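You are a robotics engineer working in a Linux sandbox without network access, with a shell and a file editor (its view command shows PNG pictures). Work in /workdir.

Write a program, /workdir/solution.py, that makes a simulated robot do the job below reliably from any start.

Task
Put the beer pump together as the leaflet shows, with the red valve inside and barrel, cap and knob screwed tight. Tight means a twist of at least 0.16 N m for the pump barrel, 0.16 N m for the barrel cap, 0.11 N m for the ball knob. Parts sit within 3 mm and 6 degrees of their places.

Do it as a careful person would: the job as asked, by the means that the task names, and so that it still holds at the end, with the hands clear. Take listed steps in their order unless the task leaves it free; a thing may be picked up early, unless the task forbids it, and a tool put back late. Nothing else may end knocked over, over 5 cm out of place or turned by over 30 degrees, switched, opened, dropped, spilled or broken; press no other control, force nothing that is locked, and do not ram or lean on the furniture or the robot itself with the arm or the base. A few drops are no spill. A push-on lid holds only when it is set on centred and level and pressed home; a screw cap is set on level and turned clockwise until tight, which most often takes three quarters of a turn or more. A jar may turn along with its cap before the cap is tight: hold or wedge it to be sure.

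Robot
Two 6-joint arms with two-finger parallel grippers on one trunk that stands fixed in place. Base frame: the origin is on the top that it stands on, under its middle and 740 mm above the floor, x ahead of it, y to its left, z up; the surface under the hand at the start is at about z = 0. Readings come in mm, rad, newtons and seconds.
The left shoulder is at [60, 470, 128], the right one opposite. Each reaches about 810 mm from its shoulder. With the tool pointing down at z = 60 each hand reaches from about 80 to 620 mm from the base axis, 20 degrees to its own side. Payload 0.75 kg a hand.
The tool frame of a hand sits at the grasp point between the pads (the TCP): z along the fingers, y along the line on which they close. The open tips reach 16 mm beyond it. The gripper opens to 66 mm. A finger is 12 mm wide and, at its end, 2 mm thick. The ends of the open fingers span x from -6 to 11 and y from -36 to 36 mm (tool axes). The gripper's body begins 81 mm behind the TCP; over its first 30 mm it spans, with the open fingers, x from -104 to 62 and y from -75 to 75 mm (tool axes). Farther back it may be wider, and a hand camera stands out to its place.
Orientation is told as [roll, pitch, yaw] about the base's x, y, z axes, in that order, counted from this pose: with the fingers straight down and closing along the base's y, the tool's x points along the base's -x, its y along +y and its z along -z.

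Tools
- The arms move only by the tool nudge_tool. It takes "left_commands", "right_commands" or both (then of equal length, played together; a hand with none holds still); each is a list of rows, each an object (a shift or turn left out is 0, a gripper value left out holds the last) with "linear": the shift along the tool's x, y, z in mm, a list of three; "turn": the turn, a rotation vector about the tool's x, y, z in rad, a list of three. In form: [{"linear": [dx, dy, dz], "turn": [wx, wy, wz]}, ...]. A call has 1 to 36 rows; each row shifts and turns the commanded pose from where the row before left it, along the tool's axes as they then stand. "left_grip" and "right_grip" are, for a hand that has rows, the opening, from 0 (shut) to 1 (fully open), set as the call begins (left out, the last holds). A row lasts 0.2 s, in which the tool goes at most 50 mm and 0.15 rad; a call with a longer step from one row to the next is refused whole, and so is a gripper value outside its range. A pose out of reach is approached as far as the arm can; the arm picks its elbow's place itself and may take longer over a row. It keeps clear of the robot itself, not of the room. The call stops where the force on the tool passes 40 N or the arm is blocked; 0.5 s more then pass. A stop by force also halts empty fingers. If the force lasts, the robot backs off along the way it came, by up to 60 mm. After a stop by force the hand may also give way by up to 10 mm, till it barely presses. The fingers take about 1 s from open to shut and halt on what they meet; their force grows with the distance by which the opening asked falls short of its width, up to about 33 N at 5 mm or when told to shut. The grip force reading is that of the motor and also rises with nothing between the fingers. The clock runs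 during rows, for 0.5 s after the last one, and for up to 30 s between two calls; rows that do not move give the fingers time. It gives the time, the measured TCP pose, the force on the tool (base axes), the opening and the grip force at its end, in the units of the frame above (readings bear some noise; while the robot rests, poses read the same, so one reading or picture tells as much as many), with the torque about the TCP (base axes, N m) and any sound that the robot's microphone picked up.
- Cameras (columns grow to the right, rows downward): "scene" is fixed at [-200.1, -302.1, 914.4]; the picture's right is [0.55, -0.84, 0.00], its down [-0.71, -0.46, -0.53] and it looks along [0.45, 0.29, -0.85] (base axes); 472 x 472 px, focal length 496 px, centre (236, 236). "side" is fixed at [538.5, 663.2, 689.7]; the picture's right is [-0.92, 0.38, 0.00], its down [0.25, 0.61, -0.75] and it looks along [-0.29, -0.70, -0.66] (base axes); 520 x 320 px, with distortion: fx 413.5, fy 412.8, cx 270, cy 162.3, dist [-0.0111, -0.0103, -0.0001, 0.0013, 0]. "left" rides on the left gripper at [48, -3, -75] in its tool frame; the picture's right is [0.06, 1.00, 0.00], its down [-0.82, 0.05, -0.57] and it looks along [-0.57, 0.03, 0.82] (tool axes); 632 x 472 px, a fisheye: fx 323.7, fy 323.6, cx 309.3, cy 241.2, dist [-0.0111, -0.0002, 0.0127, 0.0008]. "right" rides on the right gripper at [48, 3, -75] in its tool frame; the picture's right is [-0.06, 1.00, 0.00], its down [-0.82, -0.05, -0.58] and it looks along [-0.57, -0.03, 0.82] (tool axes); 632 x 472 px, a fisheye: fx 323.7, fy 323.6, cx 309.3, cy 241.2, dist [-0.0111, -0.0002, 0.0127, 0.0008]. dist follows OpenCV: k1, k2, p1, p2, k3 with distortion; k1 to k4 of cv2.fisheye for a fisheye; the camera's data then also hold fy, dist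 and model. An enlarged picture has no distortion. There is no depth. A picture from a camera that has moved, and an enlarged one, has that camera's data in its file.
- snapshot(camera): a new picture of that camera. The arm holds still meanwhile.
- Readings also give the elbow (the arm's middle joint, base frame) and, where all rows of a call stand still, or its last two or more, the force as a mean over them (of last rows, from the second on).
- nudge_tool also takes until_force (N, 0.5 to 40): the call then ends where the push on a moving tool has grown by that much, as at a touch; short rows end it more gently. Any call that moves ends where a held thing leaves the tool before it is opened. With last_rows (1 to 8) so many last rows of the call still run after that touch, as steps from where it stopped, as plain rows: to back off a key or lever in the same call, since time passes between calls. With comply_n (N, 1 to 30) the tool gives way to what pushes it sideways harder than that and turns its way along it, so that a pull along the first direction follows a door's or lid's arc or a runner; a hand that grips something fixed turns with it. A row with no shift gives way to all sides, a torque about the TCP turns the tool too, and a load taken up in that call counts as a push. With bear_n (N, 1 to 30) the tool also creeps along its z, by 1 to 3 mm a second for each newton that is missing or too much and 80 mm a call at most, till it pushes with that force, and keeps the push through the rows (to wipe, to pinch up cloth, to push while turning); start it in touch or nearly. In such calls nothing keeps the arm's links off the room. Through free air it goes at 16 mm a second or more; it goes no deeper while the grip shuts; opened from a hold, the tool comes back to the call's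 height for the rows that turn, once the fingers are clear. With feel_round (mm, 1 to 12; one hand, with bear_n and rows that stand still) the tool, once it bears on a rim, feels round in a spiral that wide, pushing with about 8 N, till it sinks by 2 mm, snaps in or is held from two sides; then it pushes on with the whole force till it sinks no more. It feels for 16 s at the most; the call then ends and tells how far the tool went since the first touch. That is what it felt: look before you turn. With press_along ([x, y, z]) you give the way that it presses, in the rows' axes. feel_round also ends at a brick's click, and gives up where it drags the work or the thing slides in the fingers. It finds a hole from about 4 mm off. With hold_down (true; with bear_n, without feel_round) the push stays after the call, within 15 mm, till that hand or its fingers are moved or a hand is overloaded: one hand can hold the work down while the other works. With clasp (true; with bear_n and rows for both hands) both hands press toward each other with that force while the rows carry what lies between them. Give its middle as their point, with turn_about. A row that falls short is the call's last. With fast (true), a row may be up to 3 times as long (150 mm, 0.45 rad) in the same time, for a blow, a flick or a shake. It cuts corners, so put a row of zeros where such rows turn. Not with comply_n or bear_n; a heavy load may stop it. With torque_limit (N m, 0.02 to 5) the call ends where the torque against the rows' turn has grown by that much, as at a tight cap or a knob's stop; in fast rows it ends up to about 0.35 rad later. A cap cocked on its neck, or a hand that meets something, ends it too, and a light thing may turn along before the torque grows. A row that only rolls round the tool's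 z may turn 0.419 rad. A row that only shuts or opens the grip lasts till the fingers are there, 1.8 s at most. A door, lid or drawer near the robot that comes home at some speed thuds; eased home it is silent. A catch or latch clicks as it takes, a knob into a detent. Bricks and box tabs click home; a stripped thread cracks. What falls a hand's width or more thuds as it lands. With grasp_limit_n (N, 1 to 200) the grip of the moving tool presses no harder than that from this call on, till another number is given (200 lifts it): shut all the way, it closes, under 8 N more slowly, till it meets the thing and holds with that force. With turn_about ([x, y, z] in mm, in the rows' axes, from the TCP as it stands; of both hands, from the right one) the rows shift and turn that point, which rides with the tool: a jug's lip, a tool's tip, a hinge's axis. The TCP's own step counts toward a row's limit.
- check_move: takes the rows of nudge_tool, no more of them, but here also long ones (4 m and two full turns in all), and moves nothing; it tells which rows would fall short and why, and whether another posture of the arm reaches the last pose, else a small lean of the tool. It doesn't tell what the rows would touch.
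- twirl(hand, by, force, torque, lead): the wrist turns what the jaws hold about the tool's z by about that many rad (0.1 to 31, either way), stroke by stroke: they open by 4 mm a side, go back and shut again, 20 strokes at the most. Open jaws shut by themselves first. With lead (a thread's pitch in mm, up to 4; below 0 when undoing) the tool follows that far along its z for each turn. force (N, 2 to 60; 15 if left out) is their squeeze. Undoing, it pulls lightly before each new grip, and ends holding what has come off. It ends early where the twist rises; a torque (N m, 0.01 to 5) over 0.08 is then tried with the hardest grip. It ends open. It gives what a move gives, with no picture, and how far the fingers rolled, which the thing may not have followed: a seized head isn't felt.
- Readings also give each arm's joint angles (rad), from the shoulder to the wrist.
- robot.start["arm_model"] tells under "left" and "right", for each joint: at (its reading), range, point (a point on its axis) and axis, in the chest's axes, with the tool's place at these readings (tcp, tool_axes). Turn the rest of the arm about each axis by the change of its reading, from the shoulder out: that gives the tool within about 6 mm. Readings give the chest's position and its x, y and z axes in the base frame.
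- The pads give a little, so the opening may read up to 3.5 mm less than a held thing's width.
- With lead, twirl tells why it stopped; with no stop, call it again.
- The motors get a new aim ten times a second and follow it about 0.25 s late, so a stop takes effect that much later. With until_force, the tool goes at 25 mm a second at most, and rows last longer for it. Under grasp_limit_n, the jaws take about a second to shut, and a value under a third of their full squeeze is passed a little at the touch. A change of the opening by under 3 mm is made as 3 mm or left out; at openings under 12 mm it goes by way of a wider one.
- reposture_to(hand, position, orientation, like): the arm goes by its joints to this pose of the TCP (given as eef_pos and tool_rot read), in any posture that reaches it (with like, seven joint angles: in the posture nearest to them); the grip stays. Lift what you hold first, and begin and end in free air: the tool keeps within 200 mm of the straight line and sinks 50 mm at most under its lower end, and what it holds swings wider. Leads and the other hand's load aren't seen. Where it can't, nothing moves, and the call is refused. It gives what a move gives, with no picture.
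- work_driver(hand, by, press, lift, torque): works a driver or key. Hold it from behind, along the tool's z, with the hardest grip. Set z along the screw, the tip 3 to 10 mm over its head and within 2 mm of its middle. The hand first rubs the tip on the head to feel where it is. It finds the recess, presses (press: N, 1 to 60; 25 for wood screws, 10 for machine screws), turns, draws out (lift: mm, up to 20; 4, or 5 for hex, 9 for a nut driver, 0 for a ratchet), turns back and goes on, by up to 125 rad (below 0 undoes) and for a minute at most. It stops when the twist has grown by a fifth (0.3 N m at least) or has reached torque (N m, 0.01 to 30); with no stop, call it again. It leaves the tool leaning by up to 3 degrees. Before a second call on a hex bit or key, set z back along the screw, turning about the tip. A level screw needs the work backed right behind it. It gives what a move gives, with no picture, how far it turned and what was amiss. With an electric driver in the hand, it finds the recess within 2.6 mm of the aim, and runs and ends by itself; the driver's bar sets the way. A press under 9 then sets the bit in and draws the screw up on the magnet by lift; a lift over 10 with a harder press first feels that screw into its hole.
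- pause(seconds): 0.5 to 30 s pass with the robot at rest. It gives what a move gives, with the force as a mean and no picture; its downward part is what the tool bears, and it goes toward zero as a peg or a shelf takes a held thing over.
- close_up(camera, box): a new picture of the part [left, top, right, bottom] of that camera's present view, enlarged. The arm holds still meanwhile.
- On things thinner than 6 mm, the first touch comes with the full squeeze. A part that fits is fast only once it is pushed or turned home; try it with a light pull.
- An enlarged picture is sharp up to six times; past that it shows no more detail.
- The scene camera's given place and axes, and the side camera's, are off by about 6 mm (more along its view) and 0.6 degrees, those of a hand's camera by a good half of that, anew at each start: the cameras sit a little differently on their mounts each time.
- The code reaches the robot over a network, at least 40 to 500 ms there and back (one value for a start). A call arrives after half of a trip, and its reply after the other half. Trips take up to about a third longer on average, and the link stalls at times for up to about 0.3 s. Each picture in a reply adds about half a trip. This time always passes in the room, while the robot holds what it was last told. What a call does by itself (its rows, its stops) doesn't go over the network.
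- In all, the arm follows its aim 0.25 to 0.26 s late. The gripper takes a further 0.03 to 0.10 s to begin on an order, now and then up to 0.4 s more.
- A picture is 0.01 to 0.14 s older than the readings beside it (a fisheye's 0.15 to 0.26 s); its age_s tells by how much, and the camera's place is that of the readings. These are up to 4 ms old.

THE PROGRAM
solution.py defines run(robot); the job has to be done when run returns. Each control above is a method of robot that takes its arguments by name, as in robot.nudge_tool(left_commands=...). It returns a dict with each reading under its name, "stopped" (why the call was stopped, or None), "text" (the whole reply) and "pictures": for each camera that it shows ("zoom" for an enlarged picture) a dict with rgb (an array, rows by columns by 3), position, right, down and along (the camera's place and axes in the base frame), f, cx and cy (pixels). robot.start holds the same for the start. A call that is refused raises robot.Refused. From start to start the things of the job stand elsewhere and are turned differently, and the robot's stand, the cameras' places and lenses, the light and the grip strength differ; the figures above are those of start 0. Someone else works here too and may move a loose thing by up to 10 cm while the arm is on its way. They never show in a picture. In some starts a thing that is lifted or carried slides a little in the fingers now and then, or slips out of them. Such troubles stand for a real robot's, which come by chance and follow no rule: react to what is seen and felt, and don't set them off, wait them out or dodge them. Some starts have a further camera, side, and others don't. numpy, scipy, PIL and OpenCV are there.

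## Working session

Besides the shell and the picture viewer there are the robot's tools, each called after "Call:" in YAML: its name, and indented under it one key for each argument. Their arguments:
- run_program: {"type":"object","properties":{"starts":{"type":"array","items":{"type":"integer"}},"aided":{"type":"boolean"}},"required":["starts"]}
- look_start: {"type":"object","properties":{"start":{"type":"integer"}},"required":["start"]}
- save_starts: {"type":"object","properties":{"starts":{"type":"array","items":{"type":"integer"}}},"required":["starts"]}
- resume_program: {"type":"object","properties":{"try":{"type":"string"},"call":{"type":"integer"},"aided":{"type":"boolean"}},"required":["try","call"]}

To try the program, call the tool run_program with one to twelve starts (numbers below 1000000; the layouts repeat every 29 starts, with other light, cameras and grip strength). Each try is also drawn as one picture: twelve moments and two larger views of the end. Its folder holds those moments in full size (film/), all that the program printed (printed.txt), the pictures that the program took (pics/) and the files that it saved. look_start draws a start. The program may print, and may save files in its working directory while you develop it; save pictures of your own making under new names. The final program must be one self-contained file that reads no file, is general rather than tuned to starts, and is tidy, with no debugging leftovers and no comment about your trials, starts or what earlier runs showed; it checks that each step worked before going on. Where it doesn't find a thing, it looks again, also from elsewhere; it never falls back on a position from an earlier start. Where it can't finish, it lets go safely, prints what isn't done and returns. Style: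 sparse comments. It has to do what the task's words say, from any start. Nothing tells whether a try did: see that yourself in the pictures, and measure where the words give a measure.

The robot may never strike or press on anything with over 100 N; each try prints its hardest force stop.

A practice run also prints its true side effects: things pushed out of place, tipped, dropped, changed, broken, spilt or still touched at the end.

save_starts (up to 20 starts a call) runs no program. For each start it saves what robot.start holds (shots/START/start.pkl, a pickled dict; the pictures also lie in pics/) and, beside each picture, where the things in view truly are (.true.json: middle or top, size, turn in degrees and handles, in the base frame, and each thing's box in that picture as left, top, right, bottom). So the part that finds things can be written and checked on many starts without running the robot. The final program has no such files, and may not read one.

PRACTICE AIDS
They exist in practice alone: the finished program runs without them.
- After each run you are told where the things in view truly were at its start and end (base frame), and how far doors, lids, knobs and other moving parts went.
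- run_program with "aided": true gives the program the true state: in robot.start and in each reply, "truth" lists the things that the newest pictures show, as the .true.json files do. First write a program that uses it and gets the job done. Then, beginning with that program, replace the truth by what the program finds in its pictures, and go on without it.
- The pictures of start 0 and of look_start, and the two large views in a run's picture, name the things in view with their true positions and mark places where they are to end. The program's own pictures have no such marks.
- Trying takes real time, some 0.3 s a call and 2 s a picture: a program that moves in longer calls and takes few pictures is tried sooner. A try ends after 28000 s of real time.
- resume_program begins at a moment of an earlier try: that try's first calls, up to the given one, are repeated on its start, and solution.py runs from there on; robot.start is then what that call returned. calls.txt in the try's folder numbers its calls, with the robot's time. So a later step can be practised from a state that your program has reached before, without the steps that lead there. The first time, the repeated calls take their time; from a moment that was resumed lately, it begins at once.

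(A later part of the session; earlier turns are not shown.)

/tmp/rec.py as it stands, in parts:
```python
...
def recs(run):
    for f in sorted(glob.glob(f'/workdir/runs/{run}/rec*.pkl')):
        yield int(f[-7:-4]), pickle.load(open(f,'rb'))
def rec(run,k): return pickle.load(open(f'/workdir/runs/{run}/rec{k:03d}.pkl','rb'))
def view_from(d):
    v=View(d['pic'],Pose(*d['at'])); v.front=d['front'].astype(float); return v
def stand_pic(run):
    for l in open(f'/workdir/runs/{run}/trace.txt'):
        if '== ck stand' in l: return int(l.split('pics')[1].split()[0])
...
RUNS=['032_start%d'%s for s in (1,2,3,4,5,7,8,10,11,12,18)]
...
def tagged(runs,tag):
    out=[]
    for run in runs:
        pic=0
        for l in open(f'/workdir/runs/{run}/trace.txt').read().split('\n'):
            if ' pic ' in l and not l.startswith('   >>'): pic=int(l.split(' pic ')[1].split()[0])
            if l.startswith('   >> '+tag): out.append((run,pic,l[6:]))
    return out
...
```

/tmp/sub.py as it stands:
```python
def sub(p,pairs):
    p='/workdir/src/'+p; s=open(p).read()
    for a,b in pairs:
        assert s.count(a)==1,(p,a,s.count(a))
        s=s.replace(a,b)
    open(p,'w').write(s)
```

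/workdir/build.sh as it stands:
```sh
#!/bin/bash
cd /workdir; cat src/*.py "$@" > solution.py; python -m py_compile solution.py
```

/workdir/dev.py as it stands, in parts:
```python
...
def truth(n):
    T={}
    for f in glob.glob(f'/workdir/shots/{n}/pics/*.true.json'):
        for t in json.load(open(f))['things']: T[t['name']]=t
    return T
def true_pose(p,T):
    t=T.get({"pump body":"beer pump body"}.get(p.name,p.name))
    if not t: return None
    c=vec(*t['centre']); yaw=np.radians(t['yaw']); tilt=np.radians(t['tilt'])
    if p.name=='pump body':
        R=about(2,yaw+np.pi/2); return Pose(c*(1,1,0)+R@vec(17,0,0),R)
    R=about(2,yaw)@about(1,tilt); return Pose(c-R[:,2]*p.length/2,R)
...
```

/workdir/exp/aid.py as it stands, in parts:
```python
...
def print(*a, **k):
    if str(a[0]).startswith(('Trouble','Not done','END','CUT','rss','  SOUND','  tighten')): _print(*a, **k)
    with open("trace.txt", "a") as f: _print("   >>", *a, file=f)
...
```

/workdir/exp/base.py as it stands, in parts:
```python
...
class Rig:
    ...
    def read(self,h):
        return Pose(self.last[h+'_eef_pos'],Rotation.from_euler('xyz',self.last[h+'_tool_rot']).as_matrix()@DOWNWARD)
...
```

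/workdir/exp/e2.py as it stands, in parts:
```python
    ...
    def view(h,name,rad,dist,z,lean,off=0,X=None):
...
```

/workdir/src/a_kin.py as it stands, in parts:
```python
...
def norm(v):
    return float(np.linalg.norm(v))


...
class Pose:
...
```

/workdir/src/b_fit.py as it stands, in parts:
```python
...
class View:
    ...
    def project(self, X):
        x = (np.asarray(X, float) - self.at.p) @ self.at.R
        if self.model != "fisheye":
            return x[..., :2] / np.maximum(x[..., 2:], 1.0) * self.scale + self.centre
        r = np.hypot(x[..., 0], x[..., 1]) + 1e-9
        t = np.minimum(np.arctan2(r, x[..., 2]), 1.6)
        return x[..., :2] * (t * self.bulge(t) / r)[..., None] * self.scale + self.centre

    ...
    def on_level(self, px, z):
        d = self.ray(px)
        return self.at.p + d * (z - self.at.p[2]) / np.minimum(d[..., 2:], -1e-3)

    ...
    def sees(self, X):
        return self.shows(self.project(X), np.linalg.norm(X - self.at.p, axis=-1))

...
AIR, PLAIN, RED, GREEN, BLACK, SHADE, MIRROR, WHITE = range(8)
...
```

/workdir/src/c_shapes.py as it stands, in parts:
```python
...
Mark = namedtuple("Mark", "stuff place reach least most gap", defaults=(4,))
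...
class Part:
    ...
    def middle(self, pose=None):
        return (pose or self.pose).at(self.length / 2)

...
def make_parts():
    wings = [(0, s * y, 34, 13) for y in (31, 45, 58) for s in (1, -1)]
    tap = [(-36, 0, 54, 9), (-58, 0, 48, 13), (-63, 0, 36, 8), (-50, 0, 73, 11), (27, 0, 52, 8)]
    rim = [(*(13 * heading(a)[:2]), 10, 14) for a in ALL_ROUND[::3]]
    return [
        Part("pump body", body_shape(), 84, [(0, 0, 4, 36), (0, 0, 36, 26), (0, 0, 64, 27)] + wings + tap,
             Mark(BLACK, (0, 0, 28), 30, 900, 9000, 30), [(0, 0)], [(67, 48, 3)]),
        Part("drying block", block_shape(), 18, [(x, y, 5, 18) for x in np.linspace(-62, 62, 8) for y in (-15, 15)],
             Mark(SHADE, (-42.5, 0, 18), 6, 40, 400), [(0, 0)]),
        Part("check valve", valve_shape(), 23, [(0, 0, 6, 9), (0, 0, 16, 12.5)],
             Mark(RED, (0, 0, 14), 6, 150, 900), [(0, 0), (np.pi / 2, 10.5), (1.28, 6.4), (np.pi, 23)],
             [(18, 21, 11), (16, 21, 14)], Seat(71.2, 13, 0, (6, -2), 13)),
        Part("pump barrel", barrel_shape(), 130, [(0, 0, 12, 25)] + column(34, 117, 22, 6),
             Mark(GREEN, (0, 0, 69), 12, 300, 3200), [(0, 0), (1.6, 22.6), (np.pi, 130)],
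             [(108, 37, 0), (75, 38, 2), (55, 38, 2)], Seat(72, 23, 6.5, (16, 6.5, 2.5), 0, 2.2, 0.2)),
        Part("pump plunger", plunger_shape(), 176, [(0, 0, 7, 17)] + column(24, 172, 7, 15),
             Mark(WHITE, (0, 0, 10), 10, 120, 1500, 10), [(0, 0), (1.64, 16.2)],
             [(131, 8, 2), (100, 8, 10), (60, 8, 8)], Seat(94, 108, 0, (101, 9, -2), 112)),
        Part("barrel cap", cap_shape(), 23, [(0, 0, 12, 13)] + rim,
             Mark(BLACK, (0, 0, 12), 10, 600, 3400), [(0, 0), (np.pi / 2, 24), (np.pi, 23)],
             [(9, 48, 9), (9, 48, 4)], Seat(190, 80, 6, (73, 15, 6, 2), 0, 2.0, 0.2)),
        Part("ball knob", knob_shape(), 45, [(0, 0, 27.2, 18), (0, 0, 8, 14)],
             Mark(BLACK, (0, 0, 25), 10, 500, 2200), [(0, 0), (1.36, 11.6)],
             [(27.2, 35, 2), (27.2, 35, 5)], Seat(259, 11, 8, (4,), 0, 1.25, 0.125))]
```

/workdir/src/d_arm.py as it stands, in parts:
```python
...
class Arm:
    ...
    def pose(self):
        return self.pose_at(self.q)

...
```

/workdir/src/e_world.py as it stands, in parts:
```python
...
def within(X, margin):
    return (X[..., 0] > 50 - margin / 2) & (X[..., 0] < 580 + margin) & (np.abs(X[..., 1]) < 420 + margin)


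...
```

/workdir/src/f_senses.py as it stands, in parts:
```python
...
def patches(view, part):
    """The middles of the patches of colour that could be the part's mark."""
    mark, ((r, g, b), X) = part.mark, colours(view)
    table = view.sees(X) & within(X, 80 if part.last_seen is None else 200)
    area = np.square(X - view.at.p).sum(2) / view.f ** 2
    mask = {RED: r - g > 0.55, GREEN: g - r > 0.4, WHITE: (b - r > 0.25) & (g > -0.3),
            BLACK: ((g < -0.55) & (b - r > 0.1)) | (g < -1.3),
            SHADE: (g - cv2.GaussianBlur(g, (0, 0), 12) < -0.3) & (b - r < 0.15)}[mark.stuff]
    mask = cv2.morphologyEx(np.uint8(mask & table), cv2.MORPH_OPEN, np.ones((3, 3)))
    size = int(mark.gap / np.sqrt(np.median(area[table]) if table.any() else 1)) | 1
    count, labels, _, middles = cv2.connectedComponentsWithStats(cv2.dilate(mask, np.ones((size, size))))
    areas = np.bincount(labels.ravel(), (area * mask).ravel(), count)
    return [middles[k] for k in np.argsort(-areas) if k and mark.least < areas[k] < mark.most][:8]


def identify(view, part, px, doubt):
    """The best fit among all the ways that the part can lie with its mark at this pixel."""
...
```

View /workdir/v/a.png

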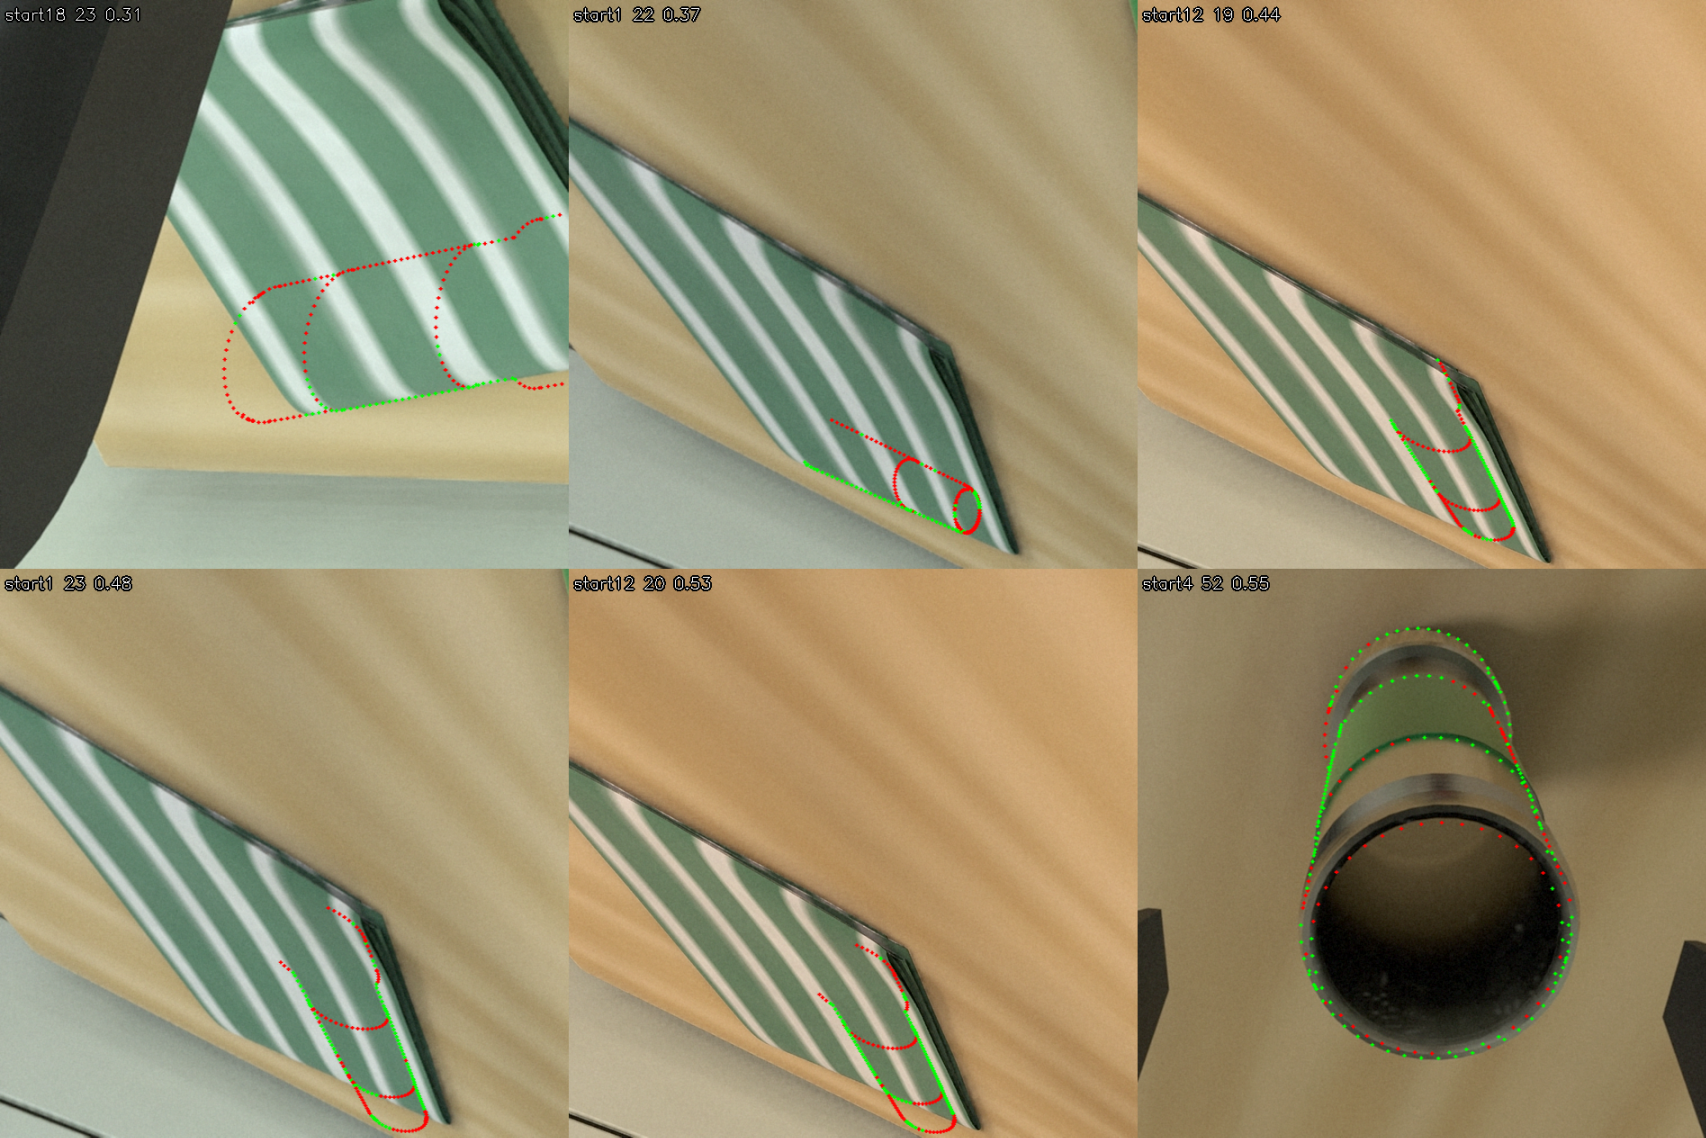

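```bash
cd /workdir && ls shots | tr '\n' ' '; nproc; cat > /tmp/w3.py <<'EOF'
exec(open('/tmp/rec.py').read())
from multiprocessing import Pool
P={p.name:p for p in make_parts()}
import collections
R=collections.defaultdict(list)
for n in range(29):
    T=truth(n)
    for k,t in T.items(): R[k].append(t['centre'])
for k,x in R.items():
    x=np.array(x); print(k,len(x),x.min(0),x.max(0))
def job(a):
    run,pic,txt=a
    name=' '.join(txt.split()[1:3]); part=P[name]
    d=rec(run,pic); v=view_from(d)
    fs=[f for f in d['fits']]
    best=max(fs,key=lambda f:f[4]); pose=Pose(*best[3])
    T=truth(int(run.split('start')[1])); tp=true_pose(part,T)
    if not (fs and len(fs)==1): 
        own=[f for f in fs if f[1]==(5 if name=='barrel cap' else 1)] 
    F=identify(v,part,v.project(pose(part.mark.place)),0 if pic>stand_pic(run) else 10)
    dist=norm((part.middle(F.pose)-part.middle(tp))[:2]) if tp else -1
    return name,run[4:],pic,round(F.share,2),round(F.shown,2),round(dist),txt.split()[3:5]
L=[a for a in tagged(RUNS+['032_start6'],'spot') if a[1]<=(stand_pic(a[0]) or 99)]
with Pool(4) as p: out=p.map(job,L)
for name in P:
    print(name,'true',sorted(float(o[3]) for o in out if o[0]==name and 0<=o[5]<30))
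    print('    other',[(o[1],o[2],float(o[3]),float(o[4]),o[5],o[6]) for o in out if o[0]==name and not 0<=o[5]<30])
EOF
time python /tmp/w3.py
```

```text
0 1 10 11 12 13 14 15 16 17 18 19 2 20 21 22 23 24 25 26 27 28 3 4 5 6 7 8 9 2
check valve 29 [  85. -140.   12.] [450. 377.  12.]
pump plunger 29 [ 99. -34.  88.] [484. 372.  88.]
pump barrel 29 [ 116. -335.   21.] [473.  66.  21.]
barrel cap 29 [  92. -384.   12.] [540.   3.  12.]
ball knob 29 [  60. -305.   17.] [458.  90.  17.]
beer pump body 29 [193. -50.  42.] [293. 100.  42.]
drying block 29 [215. 195.   9.] [440. 345.   9.]
leaflet 29 [ 467. -125.  133.] [654. 204. 133.]
folded tea towel 6 [ 610. -540.    8.] [ 660. -390.    8.]multiprocessing.pool.RemoteTraceback: 
"""
Traceback (most recent call last):
  File "/tmp/w3.py", line 20, in job
    F=identify(v,part,v.project(pose(part.mark.place)),0 if pic>stand_pic(run) else 10)
                                                            ^^^^^^^^^^^^^^^^^^
TypeError: '>' not supported between instances of 'int' and 'NoneType'
"""

The above exception was the direct cause of the following exception:

Traceback (most recent call last):
  File "/tmp/w3.py", line 24, in <module>
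    with Pool(4) as p: out=p.map(job,L)
                           ~~~~~^^^^^^^
TypeError: '>' not supported between instances of 'int' and 'NoneType'

real	2m29.455s
user	4m46.506s
sys	0m4.227s
```

```bash
cd /workdir && python - <<'EOF'
exec(open('/tmp/sub.py').read())
sub('f_senses.py',[
('''    table = view.sees(X) & within(X, 80 if part.last_seen is None else 200)
''','''    table = view.sees(X) & within(X, 300)
'''),
('''    return [middles[k] for k in np.argsort(-areas) if k and mark.least < areas[k] < mark.most][:8]
''','''    near = within(view.on_level(middles, 10.0), 80 if part.last_seen is None else 200)
    return [middles[k] for k in np.argsort(-areas) if k and near[k] and mark.least < areas[k] < mark.most][:8]
''')])
sub('c_shapes.py',[('Mark(GREEN, (0, 0, 69), 12, 300, 3200)','Mark(GREEN, (0, 0, 69), 12, 300, 3200, 20)')])
EOF
cat > /tmp/w4.py <<'EOF'
exec(open('/tmp/rec.py').read())
P={p.name:p for p in make_parts()}
new=patches
exec(open('/workdir/old/src_032b/f_senses.py').read().split('def identify')[0]); old=patches
oldP=dict(P); import copy as cp
oldP['pump barrel']=cp.copy(P['pump barrel']); oldP['pump barrel'].mark=Mark(GREEN,(0,0,69),12,300,3200)
import collections
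C=collections.Counter()
for run in RUNS+['032_start6']:
    T=truth(int(run.split('start')[1]))
    for k,d in recs(run):
        if k>(stand_pic(run) or 30): break
        v=view_from(d)
        if v.model!='fisheye': continue
        for name in P:
            tp=true_pose(P[name],T); m=tp(P[name].mark.place)
            res=[]
            for f,part in ((old,oldP[name]),(new,P[name])):
                px=f(v,part); ok=[norm(v.on_level(p,m[2])-m)<45 for p in px]
                res.append((any(ok),len(ok)-sum(ok)))
            C[name,'true',0]+=res[0][0]; C[name,'true',1]+=res[1][0]; C[name,'false',0]+=res[0][1]; C[name,'false',1]+=res[1][1]
            if res[0][0] and not res[1][0]: print('lost',run,k,name)
            if name=='pump barrel' and res[1][1]: print('false barrel',run,k)
for name in P: print(name,[C[name,a,b] for a in ('true','false') for b in (0,1)])
EOF
time python /tmp/w4.py
```

```text
Still running in the background as job /tmp/bash_jobs.1000/f54b85156c8a (pid 7388).
```

```bash
cat /tmp/bash_jobs.1000/f54b85156c8a/stdout /tmp/bash_jobs.1000/f54b85156c8a/stderr
```

```text
false barrel 032_start1 1
false barrel 032_start2 2
false barrel 032_start2 24
false barrel 032_start3 33
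false barrel 032_start4 29
false barrel 032_start4 31
false barrel 032_start7 31
false barrel 032_start7 33
false barrel 032_start8 2
false barrel 032_start8 3
false barrel 032_start10 2
false barrel 032_start11 2
false barrel 032_start11 4
false barrel 032_start11 10
false barrel 032_start11 24
false barrel 032_start12 1
false barrel 032_start12 4
false barrel 032_start12 23
false barrel 032_start18 1
false barrel 032_start18 10
false barrel 032_start6 1
false barrel 032_start6 4
false barrel 032_start6 21
false barrel 032_start6 24
false barrel 032_start6 28
false barrel 032_start6 30
pump body [97, 97, 314, 332]
drying block [23, 25, 706, 854]
check valve [67, 67, 1, 1]
pump barrel [73, 73, 123, 27]
pump plunger [77, 78, 247, 224]
barrel cap [75, 75, 412, 420]
ball knob [75, 75, 452, 457]

real	10m32.973s
user	8m43.526s
sys	1m54.103s
```

```bash
cd /workdir && sed -i 's/0 if pic>stand_pic(run) else 10/10/; s/Pool(4)/Pool(2)/' /tmp/w3.py && OMP_NUM_THREADS=1 OPENBLAS_NUM_THREADS=1 python /tmp/w3.py | tail -14 | cut -c1-900
```

```text
pump body true [0.59, 0.77, 0.79, 0.81, 0.82, 0.84, 0.84, 0.84, 0.86, 0.86, 0.86, 0.87, 0.87, 0.88, 0.88, 0.89, 0.89, 0.89, 0.89, 0.89, 0.89, 0.9, 0.9, 0.9, 0.9, 0.9, 0.92, 0.92, 0.92, 0.92, 0.93, 0.94, 0.94, 0.97]
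    other [('start6', 3, 0.88, 1.0, 30, ['True', '0.88']), ('start6', 5, 0.94, 1.0, 34, ['True', '0.94']), ('start6', 14, 0.22, 1.0, 272, ['True', '0.24']), ('start6', 19, 0.19, 1.0, 74, ['True', '0.20']), ('start6', 22, 0.34, 0.99, 141, ['True', '0.29']), ('start6', 35, 0.16, 1.0, 163, ['True', '0.35']), ('start6', 49, 0.29, 1.0, 180, ['True', '0.28']), ('start6', 52, 0.19, 1.0, 151, ['True', '0.28']), ('start6', 75, 0.19, 1.0, 110, ['True', '0.34']), ('start6', 92, 0.38, 0.96, 141, ['True', '0.53']), ('start6', 95, 0.33, 1.0, 132, ['True', '0.34'])]
drying block true [0.32, 0.63, 0.69, 0.69, 0.71, 0.75, 0.77, 0.78, 0.79, 0.8, 0.8, 0.81, 0.81, 0.81, 0.81, 0.82, 0.83, 0.83, 0.84, 0.84, 0.84, 0.84, 0.87, 0.87, 0.9, 0.9, 0.9, 0.9, 0.91, 0.93, 0.93, 0.95]
    other [('start5', 36, 0.18, 0.97, 738, ['True', '0.20'])]
check valve true [0.81, 0.88, 0.9, 0.92, 0.92, 0.93, 0.93, 0.93, 0.94, 0.95, 0.97]
    other []
pump barrel true [0.69, 0.71, 0.72, 0.72, 0.73, 0.77, 0.79, 0.86, 0.88, 0.9, 0.9, 0.96]
    other [('start1', 22, 0.4, 0.68, 345, ['True', '0.42']), ('start1', 23, 0.37, 0.84, 303, ['True', '0.38']), ('start12', 19, 0.36, 0.88, 529, ['True', '0.38']), ('start12', 20, 0.41, 0.82, 548, ['True', '0.41']), ('start18', 23, 0.28, 0.82, 401, ['True', '0.27'])]
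pump plunger true [0.62, 0.64, 0.89, 0.9, 0.91, 0.92, 0.93, 0.94, 0.95, 0.96, 0.97, 0.98]
    other [('start5', 19, 0.33, 0.79, 573, ['True', '0.31'])]
barrel cap true [0.73, 0.74, 0.75, 0.75, 0.76, 0.77, 0.81, 0.85, 0.87, 0.92, 0.94]
    other [('start4', 19, 0.37, 1.0, 156, ['False', '0.84']), ('start5', 20, 0.29, 1.0, 157, ['False', '0.87']), ('start18', 20, 0.17, 0.95, 121, ['False', '0.62'])]
ball knob true [0.85, 0.87, 0.88, 0.89, 0.9, 0.93, 0.95, 0.97, 0.97, 0.98, 0.99, 0.99, 1.0]
    other [('start11', 19, 0.22, 1.0, 173, ['False', '0.72']), ('start11', 23, 0.41, 1.0, 359, ['True', '0.45']), ('start11', 26, 0.41, 1.0, 367, ['True', '0.26']), ('start12', 27, 0.32, 1.0, 375, ['False', '0.17'])]
```

```bash
cd /workdir && ./build.sh exp/aid.py
```

```text
(no output)
```

Call:
run_program:
  starts: [13,14]

```text
start 13: the program ran to its end; ended at 1459 s after 751 calls; force stops 0; side effects: none; picture: runs/033_start13/film.png
truly, at the start (base frame, mm): check valve middle [368.0, 322.0, 12.0], turned -34.0 degrees; pump plunger middle [329.0, 88.0, 88.0], turned -93.0 degrees; pump barrel middle [283.0, -305.0, 21.0], turned 46.0 degrees; barrel cap middle [405.0, -180.0, 12.0], turned 58.0 degrees; ball knob middle [121.0, -33.0, 17.0], turned -170.0 degrees; beer pump body middle [293.0, -50.0, 42.0], turned -90.0 degrees; drying block middle [315.0, 195.0, 9.0], turned -90.0 degrees; leaflet middle [554.0, 19.0, 133.0], turned -89.0 degrees
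truly, at the end (base frame, mm): check valve middle [163.0, 134.0, 83.0], turned -103.0 degrees; pump plunger middle [164.0, 133.0, 182.0], turned -42.0 degrees; pump barrel middle [163.0, 133.0, 137.0], turned 100.0 degrees; barrel cap middle [163.0, 133.0, 202.0], turned -105.0 degrees; ball knob middle [164.0, 133.0, 282.0], turned 72.0 degrees; beer pump body middle [147.0, 127.0, 42.0], turned -70.0 degrees; drying block middle [315.0, 195.0, 9.0], turned -90.0 degrees
  tighten 7.0 [0.11 0.29 0.33 0.36 0.4 ]
  tighten 7.0 [0.12 0.32 0.32 0.4 ]
  tighten 13 [0.2  0.12 0.2  0.13 0.17 0.16 0.17 0.15]
  tighten 15 [0.14 0.13 0.15 0.14 0.09 0.13 0.19 0.14]
  tighten 17 [0.12 0.15 0.14 0.14 0.14 0.1  0.19 0.11]
  tighten 13 [0.11 0.17 0.17 0.1  0.15 0.09 0.1  0.15]
  tighten 13 [0.14 0.16 0.23 0.16 0.17 0.24 0.17 0.19]
  tighten 15 [0.14 0.13 0.11 0.18 0.14 0.12 0.17 0.17]
  tighten 17 [0.13 0.16 0.19 0.17 0.19 0.18 0.26 0.19]
END calls 751 pics 61 cpu 182
rss 181

start 14: the program ran to its end; ended at 1661 s after 836 calls; force stops 0; side effects: none; picture: runs/033_start14/film.png
truly, at the start (base frame, mm): check valve middle [281.0, 203.0, 12.0], turned -150.0 degrees; pump plunger middle [148.0, 179.0, 88.0], turned -180.0 degrees; pump barrel middle [149.0, 66.0, 21.0], turned -93.0 degrees; barrel cap middle [367.0, -160.0, 12.0], turned -177.0 degrees; ball knob middle [300.0, -35.0, 17.0], turned 177.0 degrees; leaflet middle [467.0, 175.0, 133.0], turned -99.0 degrees; beer pump body middle [243.0, 100.0, 42.0], turned -90.0 degrees; drying block middle [265.0, 345.0, 9.0], turned -90.0 degrees
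truly, at the end (base frame, mm): check valve middle [56.0, 219.0, 83.0], turned 143.0 degrees; pump plunger middle [56.0, 219.0, 182.0], turned 88.0 degrees; pump barrel middle [56.0, 219.0, 137.0], turned -26.0 degrees; barrel cap middle [56.0, 219.0, 202.0], turned -43.0 degrees; ball knob middle [56.0, 219.0, 282.0], turned 174.0 degrees; drying block middle [265.0, 345.0, 9.0], turned -90.0 degrees; beer pump body middle [39.0, 214.0, 42.0], turned -72.0 degrees; leaflet middle [467.0, 175.0, 133.0], turned -99.0 degrees
  tighten 7.0 [0.3  0.33 0.36 0.35 0.39]
  tighten 7.0 [0.28 0.31 0.33 0.37 0.37 0.36 0.37 0.44]
  tighten 13 [0.1  0.16 0.16 0.15 0.21 0.16 0.13 0.18]
  tighten 15 [0.14 0.13 0.19 0.21 0.17 0.2  0.21 0.21]
  tighten 17 [0.15 0.09 0.14 0.15 0.19 0.21 0.2  0.07]
  tighten 13 [0.13 0.17 0.15 0.18 0.13 0.23 0.17 0.15]
  tighten 15 [0.14 0.17 0.14 0.16 0.26 0.19 0.19 0.16]
  tighten 17 [0.09 0.13 0.17 0.18 0.17 0.24 0.15 0.22]
  tighten 13 [0.17 0.16 0.21 0.18 0.17 0.2  0.16 0.15]
  tighten 15 [0.15 0.18 0.2  0.22 0.23 0.17 0.19 0.16]
  tighten 17 [0.17 0.2  0.24 0.24 0.17 0.2  0.24 0.26]
END calls 836 pics 62 cpu 191
rss 181
```

```bash
cd /workdir && grep -n "stroke\|lower\|line up\|held\|measure\|close \(left\|right\)" runs/033_start13/trace.txt | cut -c1-200 | tail -48; awk '/stroke 38/,0' runs/033_start13/trace.txt | cut -c1-200 | sed -n 1,150p
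```

```text
367:   >> measure pump barrel 0.92 0.95 [-8.02 -3.48  1.24] [-0.01  0.01]
391:   >> close left pump plunger width 7.0 [0.45 0.03 1.13]
396:   >> held pump plunger ['0.85', '0.86', '0.85', '0.85', '0.71', '0.64', '0.49', '0.08', '0.29', '0.16', '0.28'] [-0.19  0.14  0.41] [-0.01  0.   -0.  ]
400:   >> held pump plunger ['0.85', '0.84', '0.86', '0.74', '0.72', '0.60', '0.49', '0.17', '0.17', '0.28', '0.04'] [ 0.05 -0.02  0.13] [-0.  0. -0.]
401:   >> line up 0.77 0.63 [-8.34 -3.07  0.17]
414:   >>   lower 101 103.8 [ 0.26 -0.87]
417:   >>   lower 9 11.6 [ 0.06 -2.37]
420:   >>   lower -2 -0.1 [ 0.52 -1.23]
428:   >> measure pump plunger 0.80 1.00 [-0.3   0.07 -3.84] [0. 0.]
446:   >> close right barrel cap width 46.2 [-0.12 -1.72  0.  ]
451:   >> held barrel cap ['0.82', '0.83', '0.82', '0.84', '0.15', '0.17', '0.09', '0.84', '0.71', '0.75', '0.53'] [ 0.53  0.31 -0.87] [ 0. -0.  0.]
475:   >> close left barrel cap width 46.0 [-0.5   0.07  0.29]
480:   >> held barrel cap ['0.87', '0.88', '0.88', '0.88', '0.26', '0.16', '0.12', '0.89', '0.79', '0.73', '0.53'] [-1.04  0.26  0.11] [0.01 0.   0.  ]
481:   >> line up 0.89 0.65 [-0.19 -0.75  0.33]
494:   >>   lower 73 73.1 [-0.8  -0.97]
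497:   >>   lower 15 16.4 [ 0.29 -0.9 ]
502:   >>   lower 6 6.3 [1.3  0.23]
505:   >>   lower 2 6.3 [ 1.22 -0.1 ]
516:   >> close right pump body width 35.1 [0.17 0.35 0.46]
520:   >>   stroke 5.6 rise 3.7 twist 0.09 False [0.37 1.45]
536:   >>   stroke 11.2 rise 2.1 twist 0.06 False [0.74 0.58]
552:   >>   stroke 16.8 rise -0.4 twist 0.05 False [0.98 0.11]
572:481 nudge torque_limit=0.2 left=36 t=972.7 | l p [160.8 137.8 207.6] z [-0.1  0.3] F [0.4 0.6 2.3] tw -0.32 q6 0.88 w 45.6 STOP stopped in row 25 (left hand): the torque grew by the amount asked; 
574:   >>   stroke 18.7 rise -0.6 twist -0.27 True [0.33 1.35]
593:   >> measure barrel cap 0.82 1.00 [0.44 2.65 0.7 ] [0.   0.01]
609:   >> close right ball knob width 34.0 [-0.36 -0.31 -0.36]
614:   >> held ball knob ['0.90', '0.90', '0.90', '0.90', '0.06', '0.05', '0.13'] [ 1.    0.24 -0.58] [-0. -0.  0.]
640:   >> close left ball knob width 32.7 [0.07 0.13 0.83]
645:   >> held ball knob ['0.63', '0.63', '0.64', '0.64', '0.64', '0.02', '0.02'] [-0.35  0.05 -0.17] [0. 0. 0.]
646:   >> line up 0.89 0.71 [0.07 0.9  0.59]
661:   >> close right pump body width 5.1 [ 0.63 -0.97  1.27]
663:   >> held ball knob ['0.91', '0.91', '0.91', '0.91', '0.88', '0.30', '0.03'] [ 0.06 -0.06 -0.1 ] [-0.  0. -0.]
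664:   >> line up 0.88 0.29 [-0.43 -0.43  0.06]
671:   >>   lower 4 8.3 [0.46 0.25]
677:   >>   stroke 5.6 rise 6.7 twist 0.06 False [0.66 0.49]
691:   >>   stroke 11.2 rise 5.3 twist 0.09 False [ 0.86 -0.01]
703:   >>   stroke 16.8 rise 3.9 twist 0.04 False [ 1.14 -0.51]
717:   >>   stroke 22.3 rise 2.9 twist 0.06 False [0.75 0.19]
731:   >>   stroke 27.9 rise 1.6 twist 0.03 False [ 1.83 -1.38]
746:   >>   stroke 33.5 rise -0.3 twist 0.10 False [ 1.2  -0.46]
761:   >>   stroke 39.1 rise -0.0 twist 0.11 False [ 0.85 -1.2 ]
775:658 nudge torque_limit=0.125 left=36 t=1341.7 | l p [161.6 135.8 286.8] z [-0.2  0.2] F [ 0.8 -1.1  3.8] tw -0.14 q6 1.18 w 31.9 STOP stopped in row 22 (left hand): the torque grew by the amount a
777:   >>   stroke 40.7 rise -0.2 twist -0.06 True [ 1.46 -1.36]
813:692 nudge torque_limit=0.125 left=36 t=1380.0 | l p [161.4 133.1 286. ] z [-0.  -0.1] F [-0.9 -0.5  0.3] tw -0.12 q6 0.16 w 31.7 STOP stopped in row 8 (left hand): the torque grew by the amount as
815:   >>   stroke 41.2 rise -0.9 twist -0.12 True [ 1.3  -4.14]
829:706 nudge torque_limit=0.125 left=35 t=1395.9 | l p [161.3 133.3 285.8] z [-0.1 -0.1] F [0.1 0.2 2.8] tw -0.12 q6 -0.16 w 31.5 STOP stopped in row 3 (left hand): the torque grew by the amount aske
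831:   >>   stroke 41.3 rise -1.1 twist -0.06 True [ 1.22 -3.83]
878:   >> measure ball knob 0.95 0.96 [ 1.97 -0.54  0.03] [-0.01 -0.01]
```

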